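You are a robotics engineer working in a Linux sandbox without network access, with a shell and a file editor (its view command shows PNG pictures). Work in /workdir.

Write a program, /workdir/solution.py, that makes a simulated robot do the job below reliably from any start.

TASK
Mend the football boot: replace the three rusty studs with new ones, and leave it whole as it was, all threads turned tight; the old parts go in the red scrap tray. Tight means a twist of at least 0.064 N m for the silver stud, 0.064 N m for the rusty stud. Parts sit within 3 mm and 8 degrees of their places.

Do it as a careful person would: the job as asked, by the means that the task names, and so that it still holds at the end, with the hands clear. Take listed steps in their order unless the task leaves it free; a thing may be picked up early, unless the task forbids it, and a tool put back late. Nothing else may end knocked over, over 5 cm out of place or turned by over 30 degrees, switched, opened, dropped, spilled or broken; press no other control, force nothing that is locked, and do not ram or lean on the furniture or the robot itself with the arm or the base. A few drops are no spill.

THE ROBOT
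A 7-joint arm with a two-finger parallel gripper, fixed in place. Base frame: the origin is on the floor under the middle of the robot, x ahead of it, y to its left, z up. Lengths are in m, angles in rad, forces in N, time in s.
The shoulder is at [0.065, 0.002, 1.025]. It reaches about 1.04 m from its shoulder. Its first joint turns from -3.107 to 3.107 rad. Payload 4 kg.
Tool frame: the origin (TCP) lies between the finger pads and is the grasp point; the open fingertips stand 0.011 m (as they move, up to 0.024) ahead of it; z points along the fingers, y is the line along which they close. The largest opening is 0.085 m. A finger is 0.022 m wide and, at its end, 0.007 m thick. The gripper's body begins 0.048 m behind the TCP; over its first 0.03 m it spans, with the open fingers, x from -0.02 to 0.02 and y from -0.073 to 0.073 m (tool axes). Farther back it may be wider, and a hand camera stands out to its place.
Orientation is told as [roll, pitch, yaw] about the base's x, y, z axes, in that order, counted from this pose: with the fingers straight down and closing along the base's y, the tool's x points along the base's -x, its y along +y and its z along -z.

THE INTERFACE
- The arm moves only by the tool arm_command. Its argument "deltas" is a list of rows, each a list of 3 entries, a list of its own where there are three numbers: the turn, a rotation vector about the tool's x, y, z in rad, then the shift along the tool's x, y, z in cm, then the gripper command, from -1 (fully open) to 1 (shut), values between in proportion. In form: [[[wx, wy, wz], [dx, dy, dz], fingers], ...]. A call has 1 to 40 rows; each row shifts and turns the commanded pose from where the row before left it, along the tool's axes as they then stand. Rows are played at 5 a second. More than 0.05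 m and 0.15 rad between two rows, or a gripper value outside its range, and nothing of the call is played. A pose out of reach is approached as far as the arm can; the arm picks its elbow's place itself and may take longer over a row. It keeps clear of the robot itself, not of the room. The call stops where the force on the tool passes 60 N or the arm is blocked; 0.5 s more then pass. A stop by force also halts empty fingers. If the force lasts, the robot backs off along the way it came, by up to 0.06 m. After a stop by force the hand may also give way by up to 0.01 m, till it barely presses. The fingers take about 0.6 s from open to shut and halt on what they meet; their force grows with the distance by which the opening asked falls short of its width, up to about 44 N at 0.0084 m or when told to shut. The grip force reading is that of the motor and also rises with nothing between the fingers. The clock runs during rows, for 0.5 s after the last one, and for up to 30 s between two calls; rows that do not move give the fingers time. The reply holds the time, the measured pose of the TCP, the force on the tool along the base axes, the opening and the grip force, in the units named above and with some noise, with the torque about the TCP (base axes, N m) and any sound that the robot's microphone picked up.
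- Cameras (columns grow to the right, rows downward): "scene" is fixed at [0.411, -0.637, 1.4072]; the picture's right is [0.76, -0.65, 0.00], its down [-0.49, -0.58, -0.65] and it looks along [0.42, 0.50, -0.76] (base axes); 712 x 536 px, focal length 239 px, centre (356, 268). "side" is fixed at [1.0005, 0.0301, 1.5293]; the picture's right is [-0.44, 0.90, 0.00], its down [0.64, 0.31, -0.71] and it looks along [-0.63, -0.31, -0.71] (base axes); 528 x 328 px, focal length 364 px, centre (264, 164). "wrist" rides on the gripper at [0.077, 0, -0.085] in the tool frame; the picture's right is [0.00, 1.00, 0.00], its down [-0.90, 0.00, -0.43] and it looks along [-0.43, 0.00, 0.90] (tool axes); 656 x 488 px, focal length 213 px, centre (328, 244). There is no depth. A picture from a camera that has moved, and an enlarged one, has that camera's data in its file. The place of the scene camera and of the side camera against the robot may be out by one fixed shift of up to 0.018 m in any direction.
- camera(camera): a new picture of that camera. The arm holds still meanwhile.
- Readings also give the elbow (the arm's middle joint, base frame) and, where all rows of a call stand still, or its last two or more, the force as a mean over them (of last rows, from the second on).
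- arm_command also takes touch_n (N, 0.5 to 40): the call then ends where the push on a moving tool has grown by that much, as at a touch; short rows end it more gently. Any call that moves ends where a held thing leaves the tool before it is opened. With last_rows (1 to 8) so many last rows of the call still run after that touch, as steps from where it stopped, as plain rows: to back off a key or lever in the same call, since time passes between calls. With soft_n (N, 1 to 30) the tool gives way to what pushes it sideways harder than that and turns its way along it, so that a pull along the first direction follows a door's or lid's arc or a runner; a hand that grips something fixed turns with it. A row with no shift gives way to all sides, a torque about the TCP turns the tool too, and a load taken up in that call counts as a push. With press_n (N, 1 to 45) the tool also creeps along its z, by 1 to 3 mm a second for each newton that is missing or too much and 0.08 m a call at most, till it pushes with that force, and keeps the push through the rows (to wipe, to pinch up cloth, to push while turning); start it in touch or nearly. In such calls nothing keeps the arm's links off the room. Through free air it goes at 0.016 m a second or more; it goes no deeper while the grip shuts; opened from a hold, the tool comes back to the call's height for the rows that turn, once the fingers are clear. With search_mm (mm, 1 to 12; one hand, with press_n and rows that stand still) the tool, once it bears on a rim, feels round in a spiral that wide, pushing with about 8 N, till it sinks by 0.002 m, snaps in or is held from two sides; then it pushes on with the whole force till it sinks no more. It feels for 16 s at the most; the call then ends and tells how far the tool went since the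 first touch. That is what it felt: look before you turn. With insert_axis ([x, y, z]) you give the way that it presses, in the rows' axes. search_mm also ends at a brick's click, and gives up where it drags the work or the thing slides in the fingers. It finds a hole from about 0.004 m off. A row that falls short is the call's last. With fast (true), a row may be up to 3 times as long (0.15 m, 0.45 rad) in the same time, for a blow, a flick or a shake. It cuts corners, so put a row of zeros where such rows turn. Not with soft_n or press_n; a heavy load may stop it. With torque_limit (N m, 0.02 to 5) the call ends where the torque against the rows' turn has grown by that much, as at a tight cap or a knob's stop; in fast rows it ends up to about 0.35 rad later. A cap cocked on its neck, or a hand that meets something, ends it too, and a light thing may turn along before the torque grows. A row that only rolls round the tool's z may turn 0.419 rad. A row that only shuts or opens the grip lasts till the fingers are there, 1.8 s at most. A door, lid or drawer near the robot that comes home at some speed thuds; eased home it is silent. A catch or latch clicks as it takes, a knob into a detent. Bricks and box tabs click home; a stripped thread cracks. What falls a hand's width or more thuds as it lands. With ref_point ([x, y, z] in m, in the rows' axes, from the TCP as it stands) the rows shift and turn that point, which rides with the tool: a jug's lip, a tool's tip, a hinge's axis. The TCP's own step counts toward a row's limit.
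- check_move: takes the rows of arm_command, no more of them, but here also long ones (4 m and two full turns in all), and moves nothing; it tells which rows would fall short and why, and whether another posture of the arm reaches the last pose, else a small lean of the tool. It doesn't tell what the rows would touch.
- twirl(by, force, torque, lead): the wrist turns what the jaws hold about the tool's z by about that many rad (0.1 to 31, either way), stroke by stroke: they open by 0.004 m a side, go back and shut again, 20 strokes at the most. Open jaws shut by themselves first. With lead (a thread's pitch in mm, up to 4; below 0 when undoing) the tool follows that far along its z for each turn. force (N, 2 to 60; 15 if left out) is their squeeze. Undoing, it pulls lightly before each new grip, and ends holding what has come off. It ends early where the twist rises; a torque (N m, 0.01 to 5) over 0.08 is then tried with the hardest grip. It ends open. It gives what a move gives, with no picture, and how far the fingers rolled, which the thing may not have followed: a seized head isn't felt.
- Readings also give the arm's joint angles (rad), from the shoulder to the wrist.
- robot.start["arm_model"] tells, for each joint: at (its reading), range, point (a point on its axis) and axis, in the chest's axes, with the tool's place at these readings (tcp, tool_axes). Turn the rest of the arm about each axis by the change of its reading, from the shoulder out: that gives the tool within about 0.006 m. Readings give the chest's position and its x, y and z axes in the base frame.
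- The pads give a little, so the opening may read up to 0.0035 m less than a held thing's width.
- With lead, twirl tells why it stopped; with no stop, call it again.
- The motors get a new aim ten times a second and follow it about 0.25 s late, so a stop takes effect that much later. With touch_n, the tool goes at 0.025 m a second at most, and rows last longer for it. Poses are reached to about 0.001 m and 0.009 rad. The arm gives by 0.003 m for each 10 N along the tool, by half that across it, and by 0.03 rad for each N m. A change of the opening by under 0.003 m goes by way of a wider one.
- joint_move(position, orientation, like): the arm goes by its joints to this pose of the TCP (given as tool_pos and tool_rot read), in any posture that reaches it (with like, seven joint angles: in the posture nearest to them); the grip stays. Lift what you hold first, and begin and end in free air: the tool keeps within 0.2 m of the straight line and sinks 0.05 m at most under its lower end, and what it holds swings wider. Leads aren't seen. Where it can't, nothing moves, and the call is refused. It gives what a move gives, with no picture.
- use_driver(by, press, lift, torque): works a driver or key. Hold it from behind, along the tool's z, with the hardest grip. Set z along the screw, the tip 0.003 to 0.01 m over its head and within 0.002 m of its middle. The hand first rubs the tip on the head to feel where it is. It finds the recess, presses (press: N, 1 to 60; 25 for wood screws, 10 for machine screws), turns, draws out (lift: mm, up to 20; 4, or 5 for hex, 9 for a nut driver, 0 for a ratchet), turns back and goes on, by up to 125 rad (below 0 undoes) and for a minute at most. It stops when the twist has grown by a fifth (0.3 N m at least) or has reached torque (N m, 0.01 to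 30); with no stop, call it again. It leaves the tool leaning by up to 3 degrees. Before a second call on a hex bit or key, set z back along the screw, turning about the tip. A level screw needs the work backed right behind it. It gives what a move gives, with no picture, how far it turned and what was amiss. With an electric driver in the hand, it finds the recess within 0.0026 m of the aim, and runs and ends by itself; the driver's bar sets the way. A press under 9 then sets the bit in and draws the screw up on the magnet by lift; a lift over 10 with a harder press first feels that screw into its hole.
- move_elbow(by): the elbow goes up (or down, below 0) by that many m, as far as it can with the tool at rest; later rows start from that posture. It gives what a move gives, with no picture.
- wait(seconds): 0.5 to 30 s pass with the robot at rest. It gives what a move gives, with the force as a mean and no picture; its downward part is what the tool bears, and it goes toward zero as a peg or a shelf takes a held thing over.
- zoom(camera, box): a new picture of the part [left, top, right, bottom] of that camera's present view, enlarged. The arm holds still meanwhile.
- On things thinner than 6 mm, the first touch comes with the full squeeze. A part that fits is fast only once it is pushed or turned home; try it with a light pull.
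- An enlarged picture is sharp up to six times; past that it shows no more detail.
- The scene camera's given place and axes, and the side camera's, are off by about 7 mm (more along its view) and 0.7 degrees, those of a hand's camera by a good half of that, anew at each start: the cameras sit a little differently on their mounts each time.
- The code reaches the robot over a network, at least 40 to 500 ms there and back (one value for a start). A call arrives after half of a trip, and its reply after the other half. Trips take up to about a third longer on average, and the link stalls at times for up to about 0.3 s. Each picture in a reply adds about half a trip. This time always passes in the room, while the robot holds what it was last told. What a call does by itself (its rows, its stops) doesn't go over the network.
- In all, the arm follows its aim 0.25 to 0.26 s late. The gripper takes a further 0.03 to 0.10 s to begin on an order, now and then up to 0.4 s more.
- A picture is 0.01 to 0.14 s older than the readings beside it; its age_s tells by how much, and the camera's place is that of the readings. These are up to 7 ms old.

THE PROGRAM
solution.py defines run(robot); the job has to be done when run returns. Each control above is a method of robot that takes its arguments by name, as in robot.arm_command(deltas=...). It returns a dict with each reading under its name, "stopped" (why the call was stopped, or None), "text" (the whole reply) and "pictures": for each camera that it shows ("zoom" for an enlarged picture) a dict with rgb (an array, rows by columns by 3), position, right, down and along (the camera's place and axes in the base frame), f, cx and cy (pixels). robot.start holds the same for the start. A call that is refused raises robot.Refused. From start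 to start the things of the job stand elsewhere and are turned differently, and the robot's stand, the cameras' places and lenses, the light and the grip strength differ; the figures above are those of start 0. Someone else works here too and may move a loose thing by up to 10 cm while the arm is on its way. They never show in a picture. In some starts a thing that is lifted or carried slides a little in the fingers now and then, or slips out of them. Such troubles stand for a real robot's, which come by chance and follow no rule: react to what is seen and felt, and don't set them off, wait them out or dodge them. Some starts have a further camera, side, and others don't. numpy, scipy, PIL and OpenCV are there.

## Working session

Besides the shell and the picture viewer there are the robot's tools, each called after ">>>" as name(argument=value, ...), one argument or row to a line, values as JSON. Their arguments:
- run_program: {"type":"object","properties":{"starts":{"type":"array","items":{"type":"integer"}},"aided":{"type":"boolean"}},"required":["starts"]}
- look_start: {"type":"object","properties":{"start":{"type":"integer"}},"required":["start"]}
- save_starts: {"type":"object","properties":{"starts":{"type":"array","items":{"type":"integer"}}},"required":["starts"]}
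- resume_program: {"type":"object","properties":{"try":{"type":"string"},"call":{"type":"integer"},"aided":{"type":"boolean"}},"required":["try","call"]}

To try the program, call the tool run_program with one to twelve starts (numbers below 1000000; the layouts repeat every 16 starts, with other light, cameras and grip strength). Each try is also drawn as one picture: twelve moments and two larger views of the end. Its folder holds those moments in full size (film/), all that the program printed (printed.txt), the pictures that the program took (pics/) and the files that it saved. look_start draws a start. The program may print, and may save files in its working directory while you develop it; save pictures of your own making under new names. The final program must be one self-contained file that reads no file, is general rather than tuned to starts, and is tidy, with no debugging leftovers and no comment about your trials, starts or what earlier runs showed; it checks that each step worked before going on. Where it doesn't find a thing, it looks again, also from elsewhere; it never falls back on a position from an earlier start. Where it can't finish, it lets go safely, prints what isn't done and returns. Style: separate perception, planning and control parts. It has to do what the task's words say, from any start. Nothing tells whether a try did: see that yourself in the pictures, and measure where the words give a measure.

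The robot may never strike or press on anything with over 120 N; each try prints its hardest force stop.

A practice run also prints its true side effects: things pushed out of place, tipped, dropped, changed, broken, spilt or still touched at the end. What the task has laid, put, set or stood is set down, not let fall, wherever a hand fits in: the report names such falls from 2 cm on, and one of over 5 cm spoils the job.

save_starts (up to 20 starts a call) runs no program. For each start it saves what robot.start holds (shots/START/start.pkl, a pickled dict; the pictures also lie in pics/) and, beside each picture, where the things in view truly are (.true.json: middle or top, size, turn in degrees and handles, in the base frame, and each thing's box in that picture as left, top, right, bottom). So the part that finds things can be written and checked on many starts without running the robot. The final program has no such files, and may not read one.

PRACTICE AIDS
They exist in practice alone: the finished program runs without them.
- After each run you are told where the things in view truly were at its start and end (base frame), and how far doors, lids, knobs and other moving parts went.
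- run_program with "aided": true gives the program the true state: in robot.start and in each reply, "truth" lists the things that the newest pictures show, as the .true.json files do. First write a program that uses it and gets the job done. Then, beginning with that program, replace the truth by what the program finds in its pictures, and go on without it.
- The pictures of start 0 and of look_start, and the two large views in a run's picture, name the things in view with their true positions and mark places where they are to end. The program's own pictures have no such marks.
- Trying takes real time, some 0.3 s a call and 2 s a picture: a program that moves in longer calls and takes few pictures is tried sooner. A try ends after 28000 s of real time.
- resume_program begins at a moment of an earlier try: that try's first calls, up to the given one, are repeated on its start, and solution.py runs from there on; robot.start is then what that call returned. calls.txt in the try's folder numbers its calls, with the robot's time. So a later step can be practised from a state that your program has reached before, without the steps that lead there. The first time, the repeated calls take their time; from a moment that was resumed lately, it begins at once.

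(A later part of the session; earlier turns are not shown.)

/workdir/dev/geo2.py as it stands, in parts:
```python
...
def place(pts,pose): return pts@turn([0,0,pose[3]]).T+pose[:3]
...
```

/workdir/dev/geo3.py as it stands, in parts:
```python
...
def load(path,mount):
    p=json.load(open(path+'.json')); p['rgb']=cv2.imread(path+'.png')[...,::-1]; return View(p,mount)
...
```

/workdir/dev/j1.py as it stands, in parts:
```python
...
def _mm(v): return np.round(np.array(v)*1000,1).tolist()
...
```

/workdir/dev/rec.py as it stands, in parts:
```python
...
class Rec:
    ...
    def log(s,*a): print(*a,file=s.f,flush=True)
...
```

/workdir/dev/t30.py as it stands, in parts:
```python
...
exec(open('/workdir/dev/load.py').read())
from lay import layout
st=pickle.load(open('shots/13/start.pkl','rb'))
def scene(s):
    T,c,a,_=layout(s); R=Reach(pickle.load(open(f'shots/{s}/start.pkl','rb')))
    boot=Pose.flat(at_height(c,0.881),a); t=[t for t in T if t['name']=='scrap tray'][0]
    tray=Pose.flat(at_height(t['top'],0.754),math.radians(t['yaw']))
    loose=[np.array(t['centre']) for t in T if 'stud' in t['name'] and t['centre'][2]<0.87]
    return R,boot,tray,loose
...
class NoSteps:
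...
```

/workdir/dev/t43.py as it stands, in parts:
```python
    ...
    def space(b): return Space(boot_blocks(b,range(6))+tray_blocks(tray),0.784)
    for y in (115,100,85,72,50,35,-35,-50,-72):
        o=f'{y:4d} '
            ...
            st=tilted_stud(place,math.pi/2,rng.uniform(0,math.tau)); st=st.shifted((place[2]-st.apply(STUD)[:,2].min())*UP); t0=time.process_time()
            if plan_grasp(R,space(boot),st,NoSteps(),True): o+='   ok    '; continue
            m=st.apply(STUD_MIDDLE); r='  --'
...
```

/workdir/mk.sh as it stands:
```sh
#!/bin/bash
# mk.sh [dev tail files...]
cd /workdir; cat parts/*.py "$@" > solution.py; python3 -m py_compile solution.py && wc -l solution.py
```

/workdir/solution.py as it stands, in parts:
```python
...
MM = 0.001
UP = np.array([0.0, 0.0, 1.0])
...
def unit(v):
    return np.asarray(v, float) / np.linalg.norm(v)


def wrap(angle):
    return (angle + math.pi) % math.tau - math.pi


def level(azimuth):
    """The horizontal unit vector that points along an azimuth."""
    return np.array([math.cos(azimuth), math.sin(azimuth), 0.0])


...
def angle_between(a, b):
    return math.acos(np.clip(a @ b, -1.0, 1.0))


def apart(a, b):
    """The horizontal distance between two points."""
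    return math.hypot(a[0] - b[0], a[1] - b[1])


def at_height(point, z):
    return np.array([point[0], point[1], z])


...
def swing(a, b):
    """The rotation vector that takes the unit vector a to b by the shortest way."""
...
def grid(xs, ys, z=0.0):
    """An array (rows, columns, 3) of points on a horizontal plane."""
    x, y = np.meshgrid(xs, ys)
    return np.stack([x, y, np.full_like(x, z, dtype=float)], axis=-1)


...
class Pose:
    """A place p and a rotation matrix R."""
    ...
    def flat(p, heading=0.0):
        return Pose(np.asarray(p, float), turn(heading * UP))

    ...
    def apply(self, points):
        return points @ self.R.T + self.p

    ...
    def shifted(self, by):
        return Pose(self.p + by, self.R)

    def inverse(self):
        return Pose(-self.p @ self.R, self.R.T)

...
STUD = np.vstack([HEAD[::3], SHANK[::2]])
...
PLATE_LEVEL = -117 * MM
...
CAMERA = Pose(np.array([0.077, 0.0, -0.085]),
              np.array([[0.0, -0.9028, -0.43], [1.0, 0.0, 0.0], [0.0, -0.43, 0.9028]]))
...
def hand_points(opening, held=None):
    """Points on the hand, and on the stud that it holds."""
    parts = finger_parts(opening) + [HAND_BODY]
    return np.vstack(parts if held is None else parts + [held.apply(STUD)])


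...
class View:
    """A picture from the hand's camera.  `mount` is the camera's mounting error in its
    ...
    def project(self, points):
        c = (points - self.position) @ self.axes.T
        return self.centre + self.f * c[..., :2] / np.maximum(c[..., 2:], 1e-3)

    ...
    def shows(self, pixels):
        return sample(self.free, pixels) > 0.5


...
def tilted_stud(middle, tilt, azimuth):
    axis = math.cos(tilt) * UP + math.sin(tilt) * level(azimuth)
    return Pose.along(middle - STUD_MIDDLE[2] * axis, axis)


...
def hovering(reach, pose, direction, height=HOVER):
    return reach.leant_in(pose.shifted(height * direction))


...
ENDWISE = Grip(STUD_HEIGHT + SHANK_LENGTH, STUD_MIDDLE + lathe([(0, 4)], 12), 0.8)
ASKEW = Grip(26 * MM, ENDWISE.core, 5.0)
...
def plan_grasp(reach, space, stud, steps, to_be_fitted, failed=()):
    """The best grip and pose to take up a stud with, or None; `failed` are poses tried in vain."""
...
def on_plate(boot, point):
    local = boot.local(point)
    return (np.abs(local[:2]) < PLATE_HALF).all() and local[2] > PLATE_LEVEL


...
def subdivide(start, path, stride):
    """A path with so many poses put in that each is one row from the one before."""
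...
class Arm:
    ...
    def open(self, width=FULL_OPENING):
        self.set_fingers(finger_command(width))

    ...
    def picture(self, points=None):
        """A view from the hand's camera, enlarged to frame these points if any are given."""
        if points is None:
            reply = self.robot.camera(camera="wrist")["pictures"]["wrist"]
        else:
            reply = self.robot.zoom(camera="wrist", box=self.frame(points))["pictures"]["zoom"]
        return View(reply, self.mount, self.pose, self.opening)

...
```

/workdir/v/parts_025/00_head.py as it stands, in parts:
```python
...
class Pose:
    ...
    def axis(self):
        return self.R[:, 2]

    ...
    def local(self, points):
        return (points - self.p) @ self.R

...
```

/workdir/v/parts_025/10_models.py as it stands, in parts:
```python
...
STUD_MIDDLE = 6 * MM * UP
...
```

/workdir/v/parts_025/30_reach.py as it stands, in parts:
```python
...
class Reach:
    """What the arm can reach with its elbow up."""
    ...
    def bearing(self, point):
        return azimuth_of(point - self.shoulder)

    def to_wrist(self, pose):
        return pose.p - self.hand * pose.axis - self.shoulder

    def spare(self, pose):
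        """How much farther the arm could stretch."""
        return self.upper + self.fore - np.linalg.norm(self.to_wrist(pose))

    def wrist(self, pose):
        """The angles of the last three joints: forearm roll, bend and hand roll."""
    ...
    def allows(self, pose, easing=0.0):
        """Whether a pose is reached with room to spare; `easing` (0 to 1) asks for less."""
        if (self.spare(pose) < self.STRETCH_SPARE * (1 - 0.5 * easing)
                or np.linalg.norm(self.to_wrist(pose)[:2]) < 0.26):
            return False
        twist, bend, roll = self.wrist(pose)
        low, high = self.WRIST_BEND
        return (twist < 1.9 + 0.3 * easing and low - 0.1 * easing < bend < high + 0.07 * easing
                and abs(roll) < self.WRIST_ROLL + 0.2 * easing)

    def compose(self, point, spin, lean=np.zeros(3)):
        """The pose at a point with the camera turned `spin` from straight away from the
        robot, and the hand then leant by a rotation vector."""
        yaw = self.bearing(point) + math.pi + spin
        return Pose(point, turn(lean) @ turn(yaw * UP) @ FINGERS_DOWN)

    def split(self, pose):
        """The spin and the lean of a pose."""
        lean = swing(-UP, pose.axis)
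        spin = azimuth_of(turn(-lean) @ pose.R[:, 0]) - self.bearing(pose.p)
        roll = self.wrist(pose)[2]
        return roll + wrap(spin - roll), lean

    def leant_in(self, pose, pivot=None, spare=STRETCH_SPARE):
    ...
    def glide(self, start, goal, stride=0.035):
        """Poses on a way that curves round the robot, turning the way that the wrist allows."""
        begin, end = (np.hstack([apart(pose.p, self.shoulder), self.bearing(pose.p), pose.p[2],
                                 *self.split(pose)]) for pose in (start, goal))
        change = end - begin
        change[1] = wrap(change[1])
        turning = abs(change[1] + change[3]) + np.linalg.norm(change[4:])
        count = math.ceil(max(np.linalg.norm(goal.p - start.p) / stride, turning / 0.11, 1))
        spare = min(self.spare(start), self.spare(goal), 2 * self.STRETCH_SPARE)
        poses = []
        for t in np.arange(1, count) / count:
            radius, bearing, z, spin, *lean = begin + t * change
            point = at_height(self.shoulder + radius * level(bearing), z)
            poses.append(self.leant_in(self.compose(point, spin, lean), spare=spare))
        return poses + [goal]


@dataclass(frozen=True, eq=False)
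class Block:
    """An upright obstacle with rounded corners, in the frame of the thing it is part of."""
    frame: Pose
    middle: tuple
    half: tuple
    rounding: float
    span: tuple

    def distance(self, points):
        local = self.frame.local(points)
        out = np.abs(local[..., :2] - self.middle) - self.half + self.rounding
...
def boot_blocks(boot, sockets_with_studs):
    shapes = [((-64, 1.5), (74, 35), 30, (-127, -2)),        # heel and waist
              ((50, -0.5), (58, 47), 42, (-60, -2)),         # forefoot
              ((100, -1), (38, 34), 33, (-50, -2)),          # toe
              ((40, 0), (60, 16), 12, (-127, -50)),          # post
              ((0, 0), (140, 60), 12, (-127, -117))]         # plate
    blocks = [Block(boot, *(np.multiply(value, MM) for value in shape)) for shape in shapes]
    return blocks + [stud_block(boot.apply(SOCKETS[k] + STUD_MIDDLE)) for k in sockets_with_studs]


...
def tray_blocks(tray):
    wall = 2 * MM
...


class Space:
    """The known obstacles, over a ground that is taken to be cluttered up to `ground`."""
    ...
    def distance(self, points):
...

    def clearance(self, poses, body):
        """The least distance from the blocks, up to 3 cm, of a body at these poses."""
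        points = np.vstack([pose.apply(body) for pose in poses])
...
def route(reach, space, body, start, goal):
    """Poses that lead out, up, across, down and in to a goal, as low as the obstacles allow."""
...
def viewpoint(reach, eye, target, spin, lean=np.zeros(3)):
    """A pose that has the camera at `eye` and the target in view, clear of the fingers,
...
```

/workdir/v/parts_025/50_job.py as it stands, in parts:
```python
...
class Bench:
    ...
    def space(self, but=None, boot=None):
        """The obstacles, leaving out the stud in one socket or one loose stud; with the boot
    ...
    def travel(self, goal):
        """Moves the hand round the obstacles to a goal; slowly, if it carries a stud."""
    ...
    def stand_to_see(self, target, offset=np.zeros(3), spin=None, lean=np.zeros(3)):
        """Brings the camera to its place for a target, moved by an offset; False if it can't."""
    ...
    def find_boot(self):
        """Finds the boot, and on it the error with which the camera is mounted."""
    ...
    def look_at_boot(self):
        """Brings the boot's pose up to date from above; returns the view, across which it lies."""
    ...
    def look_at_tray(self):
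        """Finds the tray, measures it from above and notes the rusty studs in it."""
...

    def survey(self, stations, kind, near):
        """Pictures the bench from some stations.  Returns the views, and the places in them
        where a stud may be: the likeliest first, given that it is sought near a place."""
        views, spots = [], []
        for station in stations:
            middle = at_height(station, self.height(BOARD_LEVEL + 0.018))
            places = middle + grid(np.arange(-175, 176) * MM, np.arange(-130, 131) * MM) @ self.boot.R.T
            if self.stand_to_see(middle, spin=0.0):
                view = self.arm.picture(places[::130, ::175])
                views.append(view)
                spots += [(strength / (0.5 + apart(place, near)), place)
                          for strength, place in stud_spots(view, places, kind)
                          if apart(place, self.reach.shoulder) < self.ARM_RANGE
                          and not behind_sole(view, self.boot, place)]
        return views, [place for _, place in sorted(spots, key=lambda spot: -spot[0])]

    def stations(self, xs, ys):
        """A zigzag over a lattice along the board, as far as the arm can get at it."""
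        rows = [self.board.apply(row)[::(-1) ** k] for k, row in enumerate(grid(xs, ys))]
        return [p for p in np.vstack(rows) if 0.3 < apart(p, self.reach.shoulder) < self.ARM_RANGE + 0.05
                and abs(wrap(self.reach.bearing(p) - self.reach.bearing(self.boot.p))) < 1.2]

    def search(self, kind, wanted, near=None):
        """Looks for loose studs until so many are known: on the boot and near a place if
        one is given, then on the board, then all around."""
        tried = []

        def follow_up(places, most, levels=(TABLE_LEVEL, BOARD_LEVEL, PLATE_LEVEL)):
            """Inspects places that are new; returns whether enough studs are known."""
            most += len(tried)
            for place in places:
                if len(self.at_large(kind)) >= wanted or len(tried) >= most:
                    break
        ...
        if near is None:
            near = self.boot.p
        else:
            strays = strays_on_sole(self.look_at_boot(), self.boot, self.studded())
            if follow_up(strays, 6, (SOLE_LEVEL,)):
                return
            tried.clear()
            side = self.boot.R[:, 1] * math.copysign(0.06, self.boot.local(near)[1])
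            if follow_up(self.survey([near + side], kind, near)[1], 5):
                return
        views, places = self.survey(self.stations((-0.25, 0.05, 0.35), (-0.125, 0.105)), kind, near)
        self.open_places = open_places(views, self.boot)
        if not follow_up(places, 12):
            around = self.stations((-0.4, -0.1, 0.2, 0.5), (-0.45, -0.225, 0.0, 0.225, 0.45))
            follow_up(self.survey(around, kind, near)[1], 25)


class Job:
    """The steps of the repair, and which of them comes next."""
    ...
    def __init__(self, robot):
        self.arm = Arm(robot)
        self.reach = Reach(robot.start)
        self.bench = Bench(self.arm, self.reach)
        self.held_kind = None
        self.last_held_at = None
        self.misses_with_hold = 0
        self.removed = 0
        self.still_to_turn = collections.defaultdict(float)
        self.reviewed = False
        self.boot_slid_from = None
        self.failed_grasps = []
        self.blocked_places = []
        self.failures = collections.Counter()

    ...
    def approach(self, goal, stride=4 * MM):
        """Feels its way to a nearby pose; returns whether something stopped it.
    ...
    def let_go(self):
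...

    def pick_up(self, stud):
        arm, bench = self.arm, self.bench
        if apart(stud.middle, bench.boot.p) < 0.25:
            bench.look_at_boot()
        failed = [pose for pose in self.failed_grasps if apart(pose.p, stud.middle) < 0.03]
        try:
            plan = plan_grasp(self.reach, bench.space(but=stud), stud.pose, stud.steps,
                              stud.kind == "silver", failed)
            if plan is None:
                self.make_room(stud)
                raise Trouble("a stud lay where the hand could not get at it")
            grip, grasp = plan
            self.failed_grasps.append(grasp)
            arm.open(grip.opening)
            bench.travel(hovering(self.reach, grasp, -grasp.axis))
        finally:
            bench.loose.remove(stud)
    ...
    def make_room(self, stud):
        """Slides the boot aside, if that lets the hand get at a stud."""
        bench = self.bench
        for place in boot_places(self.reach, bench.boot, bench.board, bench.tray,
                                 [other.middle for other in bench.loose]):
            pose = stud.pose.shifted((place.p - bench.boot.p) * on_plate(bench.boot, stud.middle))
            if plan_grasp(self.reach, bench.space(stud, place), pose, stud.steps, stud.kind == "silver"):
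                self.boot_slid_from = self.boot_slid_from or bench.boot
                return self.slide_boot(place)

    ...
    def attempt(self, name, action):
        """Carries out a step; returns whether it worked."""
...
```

View /workdir/v/side2.png

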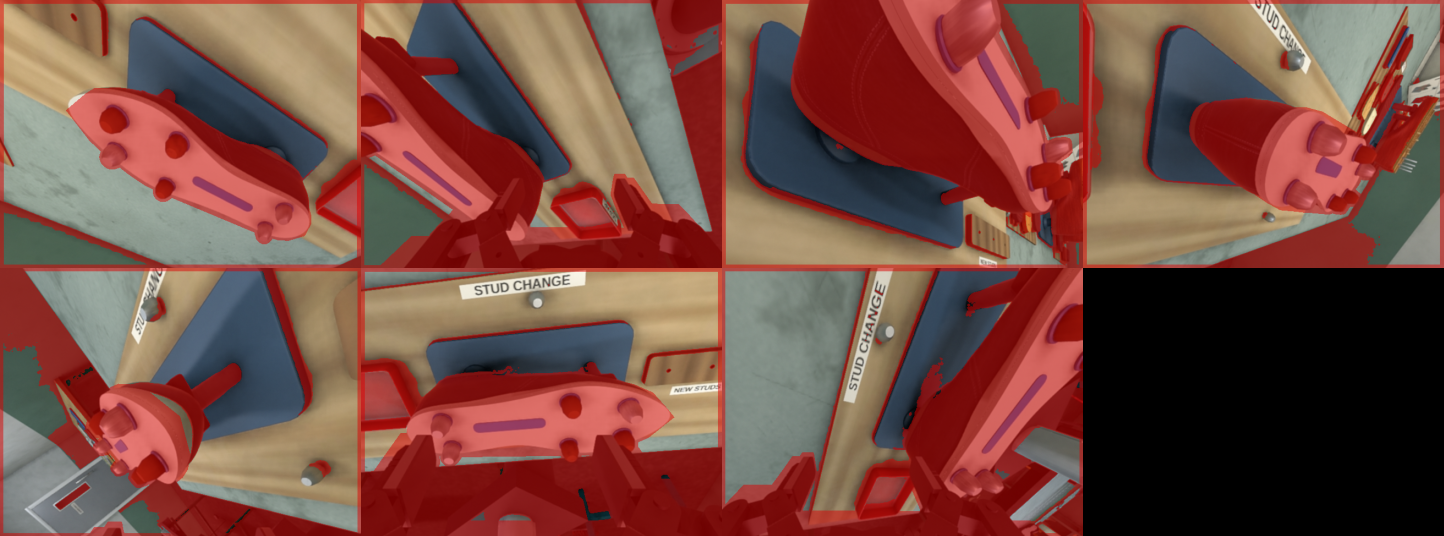

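```bash
cd /workdir && python3 - <<'EOF'
def sub(path, old, new):
    s=open(path).read(); assert s.count(old)==1, (path, old, s.count(old))
    open(path,'w').write(s.replace(old,new))
sub('parts/30_reach.py','''    shapes = [((-64, 1.5), (74, 35), 30, (-127, -2)),        # heel and waist
              ((50, -0.5), (58, 47), 42, (-60, -2)),         # forefoot
              ((100, -1), (38, 34), 33, (-50, -2)),          # toe
              ((40, 0), (60, 16), 12, (-127, -50)),          # post
''','''    shapes = [((-64, 1.5), (74, 35), 30, (-78, -2)),         # heel and waist
              ((50, -0.5), (58, 47), 42, (-48, -2)),         # forefoot
              ((100, -1), (38, 34), 33, (-50, -2)),          # toe
              ((40, 0), (65, 32), 25, (-68, -48)),           # instep
              ((-72, 0), (58, 27), 25, (-100, -78)),         # collar
              ((-75, 0), (24, 24), 24, (-127, -100)),        # the stand's posts
              ((82, 0), (12, 12), 12, (-127, -68)),
''')
J='parts/50_job.py'
sub(J,'''    def survey(self, stations, kind, near):
        """Pictures the bench from some stations.  Returns the views, and the places in them
        where a stud may be: the likeliest first, given that it is sought near a place."""
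        views, spots = [], []
        for station in stations:''','''    def survey(self, stations, kind, near, offsets=np.zeros((1, 3))):
        """Pictures the bench at some stations, with the camera moved by each of the offsets.
        Returns the views, and the places in them where a stud may be: the likeliest first,
        given that it is sought near a place."""
        views, spots = [], []
        for station, offset in itertools.product(stations, offsets):''')
sub(J,'''            if self.stand_to_see(middle, spin=0.0):
                view = self.arm.picture(places''','''            if self.stand_to_see(middle, offset, 0.0, swing(UP, unit(offset + 0.3 * UP))):
                view = self.arm.picture(places''')
sub(J,'''            if follow_up(self.survey([near + side], kind, near)[1], 5):
                return
''','''            if (follow_up(self.survey([near + side], kind, near)[1], 5)
                    or follow_up(self.peer_under_boot(kind, near), 5)):
                return
''')
sub(J,'''    def stations(self, xs, ys):''','''    def peer_under_boot(self, kind, near):
        """Pictures the plate aslant from both sides; returns the places on it where a stud may be."""
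        _, places = self.survey([self.boot.p], kind, near, np.outer([-0.15, 0.15], self.boot.R[:, 1]))
        return [place for place in places if on_plate(self.boot, place)]

    def stations(self, xs, ys):''')
sub(J,'''        """Looks for loose studs until so many are known: on the boot and near a place if
        one is given, then on the board, then all around."""''','''        """Looks for loose studs until so many are known: if a place is given, on the boot,
        near that place and under the boot; then on the board, then all around."""''')
EOF
./mk.sh; awk 'length>105{print FILENAME": "FNR}' solution.py
sed -i 's/^from lay import layout/sys.path.insert(0,"\/workdir\/dev"); from lay import layout/' dev/t30.py
cat > dev/t46.py <<'EOF'
import sys; sys.argv=['x','none']
exec(open('/workdir/dev/t30.py').read())
H=np.load('v/hull.npy'); H=H[H[:,2]<-0.045]; d=Space(boot_blocks(Pose.flat(np.zeros(3)),[]),0).distance(H)
print('hull points outside blocks >3mm',(d>0.003).mean().round(4),'>6mm',(d>0.006).mean().round(4))
for z in range(-115,-45,10):
    m=(d>0.004)&(np.abs(H[:,2]/MM-z-4)<5.1)
    if m.any(): print(z,m.sum(),'x',np.percentile(H[m,0]/MM,[5,25,50,75,95]),'max',d[m].max().round(3))
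lens=st['pictures']['wrist']
for s in (5,1,8,10,14,13,15):
    R,boot,tray,loose=scene(s); o=f'{s:2d} '
    for side in (-1,1):
        off=0.15*side*boot.R[:,1]; mid=at_height(boot.p,0.772); eye=at_height(mid,1.056)
        p=viewpoint(R,eye+off,mid,0.0,swing(UP,unit(off+0.3*UP)))
        if p is None: o+=' none |'; continue
        c=p@CAMERA; v=View(dict(lens,position=c.p,right=c.R[:,0],down=c.R[:,1],along=c.R[:,2]),np.zeros(6),p,0.03)
        G=boot.apply(grid(np.arange(-130,131,10)*MM,side*np.arange(0,61,10)*MM,PLATE_LEVEL))
        o+=f" spin {R.split(p)[0]:.1f} lean {angle_between(p.axis,-UP):.2f} q {np.round(R.wrist(p),1)} shown {v.shows(v.project(G)).mean():.2f} |"
    print(o)
EOF
python3 dev/t46.py
sed -e 's/for y in (115,100,85,72,50,35,-35,-50,-72):/for y in (-50,-35,-20,50):/; s/NoSteps(),True/NoSteps(),False/g' dev/t43.py > dev/t47.py
(timeout 500 python3 dev/t47.py 14 > /tmp/a.txt &  timeout 500 python3 dev/t47.py 1 > /tmp/b.txt; wait); cat /tmp/a.txt /tmp/b.txt
```

```text
2184 solution.py
hull points outside blocks >3mm 0.0362 >6mm 0.0142
-115 230 x [-112. -108. -104.  -32.  -26.] max 0.008
-105 100 x [-116. -110. -106.  -87.  -26.] max 0.006
-95 7 x [-14.  -14.  -14.   -8.   -4.6] max 0.011
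-85 59 x [-26.  -8.  66. 102. 106.] max 0.028
-75 182 x [ 16.   68.  102.  110.  115.9] max 0.038
-65 375 x [-148.  -86.  -24.  116.  134.] max 0.038
-55 703 x [-148.  -83.  -56.  -32.  120.] max 0.023
 5  spin 1.8 lean 0.46 q [0.5 0.6 2.4] shown 1.00 | spin -1.3 lean 0.25 q [ 0.   1.9 -1.3] shown 1.00 |
 1  spin -1.4 lean 0.46 q [ 0.2  0.4 -1.6] shown 1.00 | spin -0.4 lean 0.22 q [ 0.   1.9 -0.4] shown 1.00 |
 8  spin 0.0 lean 0.46 q [ 0.1  0.3 -0.1] shown 1.00 | spin 0.0 lean 0.05 q [0.  1.7 0. ] shown 1.00 |
10  spin -0.0 lean 0.46 q [0.1 0.4 0.1] shown 1.00 | none |
14  spin 0.0 lean 0.46 q [ 0.2  0.4 -0.3] shown 1.00 | none |
13  spin -0.0 lean 0.46 q [0.1 0.4 0.1] shown 1.00 | none |
15  spin -0.9 lean 0.46 q [ 0.6  0.5 -1.6] shown 1.00 | spin 0.0 lean 0.22 q [0.1 1.9 0. ] shown 1.00 |
layout 14 r 0.64
 -50    ok       ok       ok       ok    
 -35   -- 23s   -- 20s   -- 23s    ok    
 -20    #        #       -- 24s    ok    
  50  -85 15s  -65 10s   -- 17s  -45  6s 
layout 1 r 0.53
 -50    ok      45 10s    ok       ok    
 -35   -- 19s   -- 18s   -- 20s    ok    
 -20    #        #       -- 21s    ok    
  50    ok       ok     -45  6s    ok    
```

```bash
cd /workdir && python3 - <<'EOF'
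def sub(path, old, new):
    s=open(path).read(); assert s.count(old)==1, (path, old, s.count(old))
    open(path,'w').write(s.replace(old,new))
R='parts/30_reach.py'
sub(R,'''        roll = self.wrist(pose)[2]
        return roll + wrap(spin - roll), lean
''','''        twist, bend, roll = self.wrist(pose)
        bent_forwards = twist < 2.2 and bend > 0.2
        return (roll + wrap(spin - roll) if bent_forwards else wrap(spin)), lean
''')
sub(R,'''        return poses + [goal]

''','''        return poses + [goal]


class BackwardReach(Reach):
    """What the arm can reach with the hand leant straight towards the robot, however far
    that bends the wrist back.  So it gets under the near side of the boot."""

    def allows(self, pose, easing=0.0):
        outward = level(self.bearing(pose.p))
        return (self.spare(pose) > self.STRETCH_SPARE and np.linalg.norm(self.to_wrist(pose)[:2]) > 0.26
                and pose.axis @ outward > 0.2 and abs(np.cross(outward, pose.axis)[2]) < 0.15
                and abs(self.split(pose)[0]) < self.WRIST_ROLL)

''')
J='parts/50_job.py'
sub(J,'''        self.reach = Reach(robot.start)
''','''        self.reach = Reach(robot.start)
        self.backward_reach = BackwardReach(robot.start)
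''')
sub(J,'''    def pick_up(self, stud):
''','''    def grasp_for(self, stud, boot):
        """The grip and the pose for a loose stud if the boot stands at this pose; or None."""
        bench = self.bench
        pose = stud.pose.shifted((boot.p - bench.boot.p) * on_plate(bench.boot, stud.middle))
        failed = [grasp for grasp in self.failed_grasps if apart(grasp.p, stud.middle) < 0.03]
        case = bench.space(stud, boot), pose, stud.steps, stud.kind == "silver", failed
        return plan_grasp(self.reach, *case) or plan_grasp(self.backward_reach, *case)

    def pick_up(self, stud):
''')
sub(J,'''        failed = [pose for pose in self.failed_grasps if apart(pose.p, stud.middle) < 0.03]
        try:
            plan = plan_grasp(self.reach, bench.space(but=stud), stud.pose, stud.steps,
                              stud.kind == "silver", failed)
''','''        try:
            plan = self.grasp_for(stud, bench.boot)
''')
sub(J,'''            pose = stud.pose.shifted((place.p - bench.boot.p) * on_plate(bench.boot, stud.middle))
            if plan_grasp(self.reach, bench.space(stud, place), pose, stud.steps, stud.kind == "silver"):
''','''            if self.grasp_for(stud, place):
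''')
EOF
./mk.sh; awk 'length>105{print FILENAME": "FNR}' solution.py
cat > dev/t47.py <<'EOF'
import sys; A=sys.argv[1:]; sys.argv=['x','none']
exec(open('/workdir/dev/t30.py').read())
for s in map(int,A):
    R,boot,tray,loose=scene(s); B=BackwardReach(pickle.load(open(f'shots/{s}/start.pkl','rb'))); rng=np.random.default_rng(s); print('layout',s,'r',round(apart(boot.p,R.shoulder),2))
    sp=Space(boot_blocks(boot,range(6))+tray_blocks(tray),0.784); start=viewpoint(R,at_height(boot.p,1.056),boot.p,0.0)
    for y in (-45,-35,-25,-15,-5):
        o=f'{y:4d} '
        for x in (-90,-30,10,50):
            place=boot.apply(np.array([x*MM,y*MM,PLATE_LEVEL]))
            if sp.distance(place+0.012*UP)<0.003: o+='        #          '; continue
            st=tilted_stud(place,math.pi/2,rng.uniform(0,math.tau)); st=st.shifted((place[2]-st.apply(STUD)[:,2].min())*UP); t0=time.process_time()
            pl=plan_grasp(B,sp,st,NoSteps(),False)
            if not pl: o+='        -          '; continue
            g,p=pl; h=hovering(R,p,-p.axis); r=''
            for a,b,body in ((start,h,hand_points(g.opening)),(h,start,hand_points(g.width,p.inverse()@st))):
                try:
                    P=subdivide(a,route(R,sp,body,a,b),0.01); r+='%d'%min(9,sp.clearance(P,body)/MM); w=min(np.linalg.norm(R.to_wrist(q)[:2]) for q in P)
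                except Trouble: r+='X'; w=0
            o+=f"{'E' if g is ENDWISE else 'A' if g is ASKEW else ' '}{angle_between(p.axis,-UP):.2f} s{R.split(p)[0]:+.1f} {r} w{w:.2f}"
        print(o,flush=True)
EOF
(timeout 500 python3 dev/t47.py 14 13 > /tmp/a.txt &  timeout 500 python3 dev/t47.py 1 8 > /tmp/b.txt; wait); cat /tmp/a.txt /tmp/b.txt
```

```text
2202 solution.py
layout 14 r 0.64
 -45  0.26 s-0.6 66 w0.52 0.28 s-0.3 98 w0.50A0.55 s-0.1 98 w0.40 0.55 s-0.1 88 w0.40
 -35         -          A0.80 s+0.1 59 w0.35A0.70 s-0.1 79 w0.36A0.70 s-0.0 99 w0.35
 -25         -                  -          A0.90 s+0.2 79 w0.31A0.80 s-0.0 99 w0.33
 -15         #                  -                  -                  -          
  -5         #                  -                  -                  -          
layout 13 r 0.68
 -45  0.32 s-0.2 44 w0.54 0.28 s-0.1 77 w0.54 0.72 s-0.4 99 w0.41A0.55 s+0.1 49 w0.45
 -35         -                  -          E0.70 s-0.0 49 w0.40A0.70 s+0.1 99 w0.41
 -25         -                  -                  -          A0.80 s+0.1 78 w0.39
 -15         #                  -                  -                  -          
  -5         #                  -                  -                  -          
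layout 1 r 0.53
 -45 A0.55 s-0.1 99 w0.31A0.40 s-0.0 99 w0.35E0.55 s+0.2 99 w0.30A0.55 s+0.2 98 w0.30
 -35         -                  -          A0.70 s+0.1 79 w0.25 0.72 s+0.4 56 w0.26
 -25         -                  -                  -          A0.80 s+0.1 78 w0.24
 -15         #                  -                  -                  -          
  -5         #                  -                  -                  -          
layout 8 r 0.58
 -45  0.41 s+2.6 67 w0.42A0.40 s-0.1 99 w0.40 0.72 s+2.7 99 w0.31A0.70 s-0.2 76 w0.31
 -35  0.55 s-0.2 96 w0.38A0.80 s+0.2 59 w0.30A0.70 s-0.0 79 w0.30 0.70 s+0.0 99 w0.30
 -25         -                  -                  -          A0.90 s+0.0 99 w0.26
 -15         #                  -                  -                  -          
  -5         #                  -                  -                  -          
```

```bash
cd /workdir && cat > dev/m5.py <<'EOF'

# dev test: puts a stud under the near side of the boot, then has the job find it and take it up
def _run(r):
    job=Job(r); b=job.bench; arm=job.arm; R=job.reach
    b.find_boot(); b.look_at_tray(); b.search('silver',3)
    def step(name,f):
        if not job.attempt((name,),f): job.attempt(('recover',),job.recover)
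    def truth():
        T=[t for t in r.now if 'stud' in t['name'] and on_plate(b.boot,np.array(t['centre'])) and t['centre'][2]<0.8]
        return [(_mm(b.boot.local(np.array(t['centre']))),t['tilt']) for t in T]
    def place(x,y):
        b.look_at_boot(); t=b.boot.apply(np.array([x*MM,y*MM,PLATE_LEVEL+0.014]))
        for lean in (0.7,0.8,0.9,1.0):
            p=R.compose(t,0.0,-lean*level(R.bearing(t)+math.pi/2)); p=p.shifted(t-(p@b.held).apply(STUD_MIDDLE))
            if b.space().clearance([p.shifted(0.003*UP)],hand_points(0.03))>0.002: break
        r.log('PLACE',x,y,lean)
        b.travel(hovering(R,p,-p.axis)); job.approach(p); job.let_go()
    for x,y in ((-30,-35),(40,-29),(5,-33)):
        for _ in range(3):
            if b.held is None and b.loose: step('take',lambda:job.pick_up(max(b.loose,key=lambda s:s.pose.axis[2]-apart(s.middle,R.shoulder))))
        if b.held is None: break
        step('place',lambda:place(x,y)); n=len(b.loose)
        for k in range(4):
            if b.held is not None: break
            step('search',lambda:b.search('silver',n+1,job.last_held_at)); r.log('UNDER',truth(),len(b.loose)-n)
            if len(b.loose)<=n: break
            step('again',lambda:job.pick_up(min(b.loose,key=lambda s:apart(s.middle,b.boot.p))))
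        r.log('RESULT',b.held is not None); print('got it back' if b.held is not None else 'LOST')
        if b.held is not None:
            keep=list(b.loose); step('aside',job.set_aside); b.blocked_places+=[s.middle for s in b.loose if s not in keep]; b.scrap+=[s.middle for s in b.loose if s not in keep]; b.loose=keep
        if job.boot_slid_from is not None: step('back',job.put_boot_back)
EOF
./mk.sh dev/rec.py dev/j1.py dev/m5.py
```

```text
2305 solution.py
```

>>> run_program(
  starts=[46,40,45],
  aided=true,
)

```text
start 46: the program ran to its end; ended at 203 s after 110 calls; force stops 0; side effects: none; picture: runs/027_start46/film.png
truly, at the start (base frame, m): silver stud middle [0.3, -0.564, 0.766], turned -162.0 degrees; silver stud middle [0.425, -0.649, 0.766], turned 90.0 degrees; silver stud middle [0.344, -0.67, 0.766], turned -65.0 degrees; silver stud middle [0.51, -0.472, 0.887], turned -135.0 degrees; silver stud middle [0.614, -0.312, 0.887], turned -135.0 degrees; silver stud middle [0.643, -0.34, 0.887], turned -135.0 degrees; rusty stud middle [0.515, -0.397, 0.887], turned -135.0 degrees; rusty stud middle [0.558, -0.44, 0.887], turned -135.0 degrees; rusty stud middle [0.481, -0.443, 0.887], turned -135.0 degrees; scrap tray top [0.728, -0.198, 0.758], turned -135.0 degrees
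truly, at the end (base frame, m): silver stud middle [0.513, -0.286, 0.763], turned -167.0 degrees; silver stud middle [0.425, -0.649, 0.766], turned 90.0 degrees; silver stud middle [0.344, -0.67, 0.766], turned -65.0 degrees; silver stud middle [0.51, -0.472, 0.887], turned -135.0 degrees; silver stud middle [0.614, -0.312, 0.887], turned -135.0 degrees; silver stud middle [0.643, -0.34, 0.887], turned -135.0 degrees; rusty stud middle [0.515, -0.397, 0.887], turned -135.0 degrees; rusty stud middle [0.558, -0.44, 0.887], turned -135.0 degrees; rusty stud middle [0.481, -0.443, 0.887], turned -135.0 degrees; scrap tray top [0.728, -0.198, 0.758], turned -135.0 degrees; red scrap tray middle [0.728, -0.198, 0.768], turned -135.0 degrees; football boot middle [0.562, -0.392, 0.817], turned -135.0 degrees; boot kit board middle [0.548, -0.378, 0.752], turned -135.0 degrees
got it back
Traceback (most recent call last):
  File "solution.py", line 2272, in run
    try: _run(r)
         ~~~~^^^
  File "solution.py", line 2304, in _run
    keep=list(b.loose); step('aside',job.set_aside); b.blocked_places+=[s.middle for s in b.loose if s not in keep]; b.scrap+=[s.middle for s in b.loose if s not in keep]; b.loose=keep
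                                                     ^^^^^^^^^^^^^^^^
AttributeError: 'Bench' object has no attribute 'blocked_places'

start 40: the program ran to its end; ended at 195 s after 99 calls; force stops 0; side effects: none; picture: runs/027_start40/film.png
truly, at the start (base frame, m): silver stud middle [0.356, -0.347, 0.766], turned 166.0 degrees; silver stud middle [0.462, -0.288, 0.766], turned 2.0 degrees; silver stud middle [0.349, -0.586, 0.766], turned 159.0 degrees; silver stud middle [0.439, -0.472, 0.887], turned -135.0 degrees; silver stud middle [0.544, -0.312, 0.887], turned -135.0 degrees; silver stud middle [0.572, -0.34, 0.887], turned -135.0 degrees; rusty stud middle [0.445, -0.397, 0.887], turned -135.0 degrees; rusty stud middle [0.488, -0.44, 0.887], turned -135.0 degrees; rusty stud middle [0.411, -0.443, 0.887], turned -135.0 degrees; scrap tray top [0.658, -0.198, 0.758], turned -135.0 degrees; football boot middle [0.491, -0.392, 0.817], turned -135.0 degrees; boot kit board middle [0.477, -0.378, 0.752], turned -135.0 degrees
truly, at the end (base frame, m): silver stud middle [0.412, -0.316, 0.763], turned 90.0 degrees; silver stud middle [0.462, -0.288, 0.766], turned 2.0 degrees; silver stud middle [0.349, -0.586, 0.766], turned 159.0 degrees; silver stud middle [0.439, -0.472, 0.887], turned -135.0 degrees; silver stud middle [0.544, -0.312, 0.887], turned -135.0 degrees; silver stud middle [0.572, -0.34, 0.887], turned -135.0 degrees; rusty stud middle [0.445, -0.397, 0.887], turned -135.0 degrees; rusty stud middle [0.488, -0.44, 0.887], turned -135.0 degrees; rusty stud middle [0.411, -0.443, 0.887], turned -135.0 degrees; scrap tray top [0.658, -0.198, 0.758], turned -135.0 degrees; football boot middle [0.491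, -0.392, 0.817], turned -135.0 degrees; red scrap tray middle [0.658, -0.198, 0.768], turned -135.0 degrees; boot kit board middle [0.477, -0.378, 0.752], turned -135.0 degrees
got it back
Traceback (most recent call last):
  File "solution.py", line 2272, in run
    try: _run(r)
         ~~~~^^^
  File "solution.py", line 2304, in _run
    keep=list(b.loose); step('aside',job.set_aside); b.blocked_places+=[s.middle for s in b.loose if s not in keep]; b.scrap+=[s.middle for s in b.loose if s not in keep]; b.loose=keep
                                                     ^^^^^^^^^^^^^^^^
AttributeError: 'Bench' object has no attribute 'blocked_places'

start 45: the program ran to its end; ended at 172 s after 102 calls; force stops 0; side effects: none; picture: runs/027_start45/film.png
truly, at the start (base frame, m): silver stud middle [0.383, -0.473, 0.766], turned -83.0 degrees; silver stud middle [0.276, -0.568, 0.766], turned 17.0 degrees; silver stud middle [0.263, -0.67, 0.766], turned -154.0 degrees; silver stud middle [0.474, -0.578, 0.887], turned -135.0 degrees; silver stud middle [0.579, -0.418, 0.887], turned -135.0 degrees; silver stud middle [0.607, -0.446, 0.887], turned -135.0 degrees; rusty stud middle [0.48, -0.503, 0.887], turned -135.0 degrees; rusty stud middle [0.523, -0.546, 0.887], turned -135.0 degrees; rusty stud middle [0.446, -0.549, 0.887], turned -135.0 degrees; scrap tray top [0.693, -0.304, 0.758], turned -135.0 degrees
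truly, at the end (base frame, m): silver stud middle [0.406, -0.435, 0.766], turned -42.0 degrees; silver stud middle [0.276, -0.568, 0.766], turned 17.0 degrees; silver stud middle [0.263, -0.67, 0.766], turned -154.0 degrees; silver stud middle [0.474, -0.578, 0.887], turned -135.0 degrees; silver stud middle [0.579, -0.418, 0.887], turned -135.0 degrees; silver stud middle [0.607, -0.446, 0.887], turned -135.0 degrees; rusty stud middle [0.48, -0.503, 0.887], turned -135.0 degrees; rusty stud middle [0.523, -0.546, 0.887], turned -135.0 degrees; rusty stud middle [0.446, -0.549, 0.887], turned -135.0 degrees; scrap tray top [0.693, -0.304, 0.758], turned -135.0 degrees; football boot middle [0.527, -0.498, 0.817], turned -135.0 degrees; red scrap tray middle [0.693, -0.304, 0.768], turned -135.0 degrees; boot kit board middle [0.513, -0.484, 0.752], turned -135.0 degrees
place: a move was stopped: stopped in row 25: the held thing left the tool; the commanded pose is now the measured one
got it back
Traceback (most recent call last):
  File "solution.py", line 2272, in run
    try: _run(r)
         ~~~~^^^
  File "solution.py", line 2304, in _run
    keep=list(b.loose); step('aside',job.set_aside); b.blocked_places+=[s.middle for s in b.loose if s not in keep]; b.scrap+=[s.middle for s in b.loose if s not in keep]; b.loose=keep
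                                                     ^^^^^^^^^^^^^^^^
AttributeError: 'Bench' object has no attribute 'blocked_places'
```

```bash
cd /workdir; for s in 46 40 45; do echo == $s; grep -E "^(PLACE|UNDER|RESULT|>> (slide_boot)|!! |  = (plan_grasp|fit_again))" runs/027_start$s/log.txt | sed 's/, / /g' | cut -c1-130; done
```

```text
== 46
  = plan_grasp  lean 0.28 held [-1.3 0.0 26.3] q [0.36 0.87 1.54] clear 30 step -1 spare 149 0.5s
  = fit_again 0.59 moved [-0.3 0.0 0.0] [300.0 -564.3 766.5] tilt 0.0 true s d=[-0.0 -0.3 0.5] tilt 0 0.1s
PLACE -30 -35 0.8
UNDER [([-28.2 -46.0 -106.3] 90)] 1
  = plan_grasp ASKEW lean 0.40 held [8.0 -2.6 23.4] q [ 0.61  0.37 -1.1 ] clear 4 step inf spare 251 3.2s
  = fit_again 0.64 moved [-0.5 -0.3 0.0] [549.5 -340.4 776.1] tilt 90.0 true s d=[-0.5 -0.4 1.1] tilt 90 0.1s
RESULT True
== 40
  = plan_grasp  lean 0.00 held [-0.0 0.0 23.5] q [ 0.    0.63 -0.97] clear 13 step 14 spare 274 0.3s
  = fit_again 0.69 moved [-0.2 -0.0 0.0] [355.3 -347.0 767.0] tilt 0.0 true s d=[-0.7 -0.0 1.0] tilt 0 0.1s
PLACE -30 -35 1.0
UNDER [([-31.9 -40.6 -106.7] 90)] 1
  = plan_grasp None 3.0s
  = plan_grasp  lean 0.90 held [-0.1 0.0 25.5] q [3.04 1.   3.13] clear 4 step inf spare 443 0.2s
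  = fit_again 0.71 moved [-0.2 -0.3 0.0] [484.9 -341.2 775.9] tilt 90.0 true s d=[-0.1 -0.2 0.9] tilt 90 0.1s
RESULT True
== 45
  = plan_grasp  lean 0.00 held [0.0 0.0 23.5] q [ 0.   0.9 -0.6] clear 12 step 24 spare 158 0.3s
  = fit_again 0.70 moved [-0.1 -0.1 0.0] [383.1 -472.9 766.2] tilt 0.0 true s d=[0.1 0.1 0.2] tilt 0 0.1s
!! look_at_boot a move was stopped: stopped in row 25: the held thing left the tool; the commanded pose is now the measured one
UNDER [] 1
  = plan_grasp  lean 0.15 held [0.7 0.0 23.5] q [ 0.18  0.78 -2.04] clear 10 step 12 spare 173 1.4s
  = fit_again 0.56 moved [0.7 0.3 0.0] [419.3 -464.9 765.9] tilt 0.0 true s d=[1.3 0.1 -0.1] tilt 5 0.1s
RESULT True
```

```bash
cd /workdir && ls -la && cat mk.sh && wc -l parts/*.py && cat dev/m5.py && diff -r parts v/parts_025
```

```text
total 184
drwxr-xr-x  11 agent agent   4096 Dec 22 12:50 .
drwxr-xr-x  22 root  root    4096 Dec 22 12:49 ..
drwxr-xr-x   2 agent agent   4096 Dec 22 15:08 __pycache__
drwxr-xr-x   2 agent agent   4096 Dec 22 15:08 dev
-rwxr-xr-x   1 agent agent    591 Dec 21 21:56 ev.sh
-rwxr-xr-x   1 agent agent    454 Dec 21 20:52 lg.sh
-rwxr-xr-x   1 agent agent    143 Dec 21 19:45 mk.sh
-rw-r--r--   1 agent agent    678 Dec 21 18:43 mont.py
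drwxr-xr-x   2 agent agent   4096 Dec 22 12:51 parts
drwxr-xr-x   2 agent agent   4096 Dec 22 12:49 parts_v1
drwxr-xr-x   2 agent agent   4096 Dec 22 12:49 pics
drwxr-xr-x 124 agent agent   4096 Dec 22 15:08 runs
drwxr-xr-x  34 agent agent   4096 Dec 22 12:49 shots
-rw-r--r--   1 agent agent 108408 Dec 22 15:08 solution.py
-rwxr-xr-x   1 agent agent    457 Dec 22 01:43 st.sh
drwxr-xr-x   3 agent agent   4096 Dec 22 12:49 start0
-rw-r--r--   1 agent agent   1089 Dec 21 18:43 tr.py
drwxr-xr-x   5 agent agent   4096 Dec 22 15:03 v
#!/bin/bash
# mk.sh [dev tail files...]
cd /workdir; cat parts/*.py "$@" > solution.py; python3 -m py_compile solution.py && wc -l solution.py
   133 parts/00_head.py
   101 parts/10_models.py
   116 parts/20_view.py
   140 parts/21_boot.py
   126 parts/22_tray.py
   249 parts/23_studs.py
   243 parts/30_reach.py
   237 parts/32_grasp.py
   153 parts/40_arm.py
   704 parts/50_job.py
  2202 total

# dev test: puts a stud under the near side of the boot, then has the job find it and take it up
def _run(r):
    job=Job(r); b=job.bench; arm=job.arm; R=job.reach
    b.find_boot(); b.look_at_tray(); b.search('silver',3)
    def step(name,f):
        if not job.attempt((name,),f): job.attempt(('recover',),job.recover)
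    def truth():
        T=[t for t in r.now if 'stud' in t['name'] and on_plate(b.boot,np.array(t['centre'])) and t['centre'][2]<0.8]
        return [(_mm(b.boot.local(np.array(t['centre']))),t['tilt']) for t in T]
    def place(x,y):
        b.look_at_boot(); t=b.boot.apply(np.array([x*MM,y*MM,PLATE_LEVEL+0.014]))
        for lean in (0.7,0.8,0.9,1.0):
            p=R.compose(t,0.0,-lean*level(R.bearing(t)+math.pi/2)); p=p.shifted(t-(p@b.held).apply(STUD_MIDDLE))
            if b.space().clearance([p.shifted(0.003*UP)],hand_points(0.03))>0.002: break
        r.log('PLACE',x,y,lean)
        b.travel(hovering(R,p,-p.axis)); job.approach(p); job.let_go()
    for x,y in ((-30,-35),(40,-29),(5,-33)):
        for _ in range(3):
            if b.held is None and b.loose: step('take',lambda:job.pick_up(max(b.loose,key=lambda s:s.pose.axis[2]-apart(s.middle,R.shoulder))))
        if b.held is None: break
        step('place',lambda:place(x,y)); n=len(b.loose)
        for k in range(4):
            if b.held is not None: break
            step('search',lambda:b.search('silver',n+1,job.last_held_at)); r.log('UNDER',truth(),len(b.loose)-n)
            if len(b.loose)<=n: break
            step('again',lambda:job.pick_up(min(b.loose,key=lambda s:apart(s.middle,b.boot.p))))
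        r.log('RESULT',b.held is not None); print('got it back' if b.held is not None else 'LOST')
        if b.held is not None:
            keep=list(b.loose); step('aside',job.set_aside); b.blocked_places+=[s.middle for s in b.loose if s not in keep]; b.scrap+=[s.middle for s in b.loose if s not in keep]; b.loose=keep
        if job.boot_slid_from is not None: step('back',job.put_boot_back)
diff -r parts/30_reach.py v/parts_025/30_reach.py
62,64c62,63
<         twist, bend, roll = self.wrist(pose)
<         bent_forwards = twist < 2.2 and bend > 0.2
<         return (roll + wrap(spin - roll) if bent_forwards else wrap(spin)), lean
---
>         roll = self.wrist(pose)[2]
>         return roll + wrap(spin - roll), lean
101,111d99
< class BackwardReach(Reach):
<     """What the arm can reach with the hand leant straight towards the robot, however far
<     that bends the wrist back.  So it gets under the near side of the boot."""
< 
<     def allows(self, pose, easing=0.0):
<         outward = level(self.bearing(pose.p))
<         return (self.spare(pose) > self.STRETCH_SPARE and np.linalg.norm(self.to_wrist(pose)[:2]) > 0.26
<                 and pose.axis @ outward > 0.2 and abs(np.cross(outward, pose.axis)[2]) < 0.15
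<                 and abs(self.split(pose)[0]) < self.WRIST_ROLL)
< 
< 
132,133c120,121
<     shapes = [((-64, 1.5), (74, 35), 30, (-78, -2)),         # heel and waist
<               ((50, -0.5), (58, 47), 42, (-48, -2)),         # forefoot
---
>     shapes = [((-64, 1.5), (74, 35), 30, (-127, -2)),        # heel and waist
>               ((50, -0.5), (58, 47), 42, (-60, -2)),         # forefoot
135,138c123
<               ((40, 0), (65, 32), 25, (-68, -48)),           # instep
<               ((-72, 0), (58, 27), 25, (-100, -78)),         # collar
<               ((-75, 0), (24, 24), 24, (-127, -100)),        # the stand's posts
<               ((82, 0), (12, 12), 12, (-127, -68)),
---
>               ((40, 0), (60, 16), 12, (-127, -50)),          # post
diff -r parts/50_job.py v/parts_025/50_job.py
220,223c220,222
<     def survey(self, stations, kind, near, offsets=np.zeros((1, 3))):
<         """Pictures the bench at some stations, with the camera moved by each of the offsets.
<         Returns the views, and the places in them where a stud may be: the likeliest first,
<         given that it is sought near a place."""
---
>     def survey(self, stations, kind, near):
>         """Pictures the bench from some stations.  Returns the views, and the places in them
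>         where a stud may be: the likeliest first, given that it is sought near a place."""
225c224
<         for station, offset in itertools.product(stations, offsets):
---
>         for station in stations:
228c227
<             if self.stand_to_see(middle, offset, 0.0, swing(UP, unit(offset + 0.3 * UP))):
---
>             if self.stand_to_see(middle, spin=0.0):
237,241d235
<     def peer_under_boot(self, kind, near):
<         """Pictures the plate aslant from both sides; returns the places on it where a stud may be."""
<         _, places = self.survey([self.boot.p], kind, near, np.outer([-0.15, 0.15], self.boot.R[:, 1]))
<         return [place for place in places if on_plate(self.boot, place)]
< 
249,250c243,244
<         """Looks for loose studs until so many are known: if a place is given, on the boot,
<         near that place and under the boot; then on the board, then all around."""
---
>         """Looks for loose studs until so many are known: on the boot and near a place if
>         one is given, then on the board, then all around."""
274,275c268
<             if (follow_up(self.survey([near + side], kind, near)[1], 5)
<                     or follow_up(self.peer_under_boot(kind, near), 5)):
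---
>             if follow_up(self.survey([near + side], kind, near)[1], 5):
294d286
<         self.backward_reach = BackwardReach(robot.start)
350,357d341
<     def grasp_for(self, stud, boot):
<         """The grip and the pose for a loose stud if the boot stands at this pose; or None."""
<         bench = self.bench
<         pose = stud.pose.shifted((boot.p - bench.boot.p) * on_plate(bench.boot, stud.middle))
<         failed = [grasp for grasp in self.failed_grasps if apart(grasp.p, stud.middle) < 0.03]
<         case = bench.space(stud, boot), pose, stud.steps, stud.kind == "silver", failed
<         return plan_grasp(self.reach, *case) or plan_grasp(self.backward_reach, *case)
< 
361a346
>         failed = [pose for pose in self.failed_grasps if apart(pose.p, stud.middle) < 0.03]
363c348,349
<             plan = self.grasp_for(stud, bench.boot)
---
>             plan = plan_grasp(self.reach, bench.space(but=stud), stud.pose, stud.steps,
>                               stud.kind == "silver", failed)
459c445,446
<             if self.grasp_for(stud, place):
---
>             pose = stud.pose.shifted((place.p - bench.boot.p) * on_plate(bench.boot, stud.middle))
>             if plan_grasp(self.reach, bench.space(stud, place), pose, stud.steps, stud.kind == "silver"):
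```

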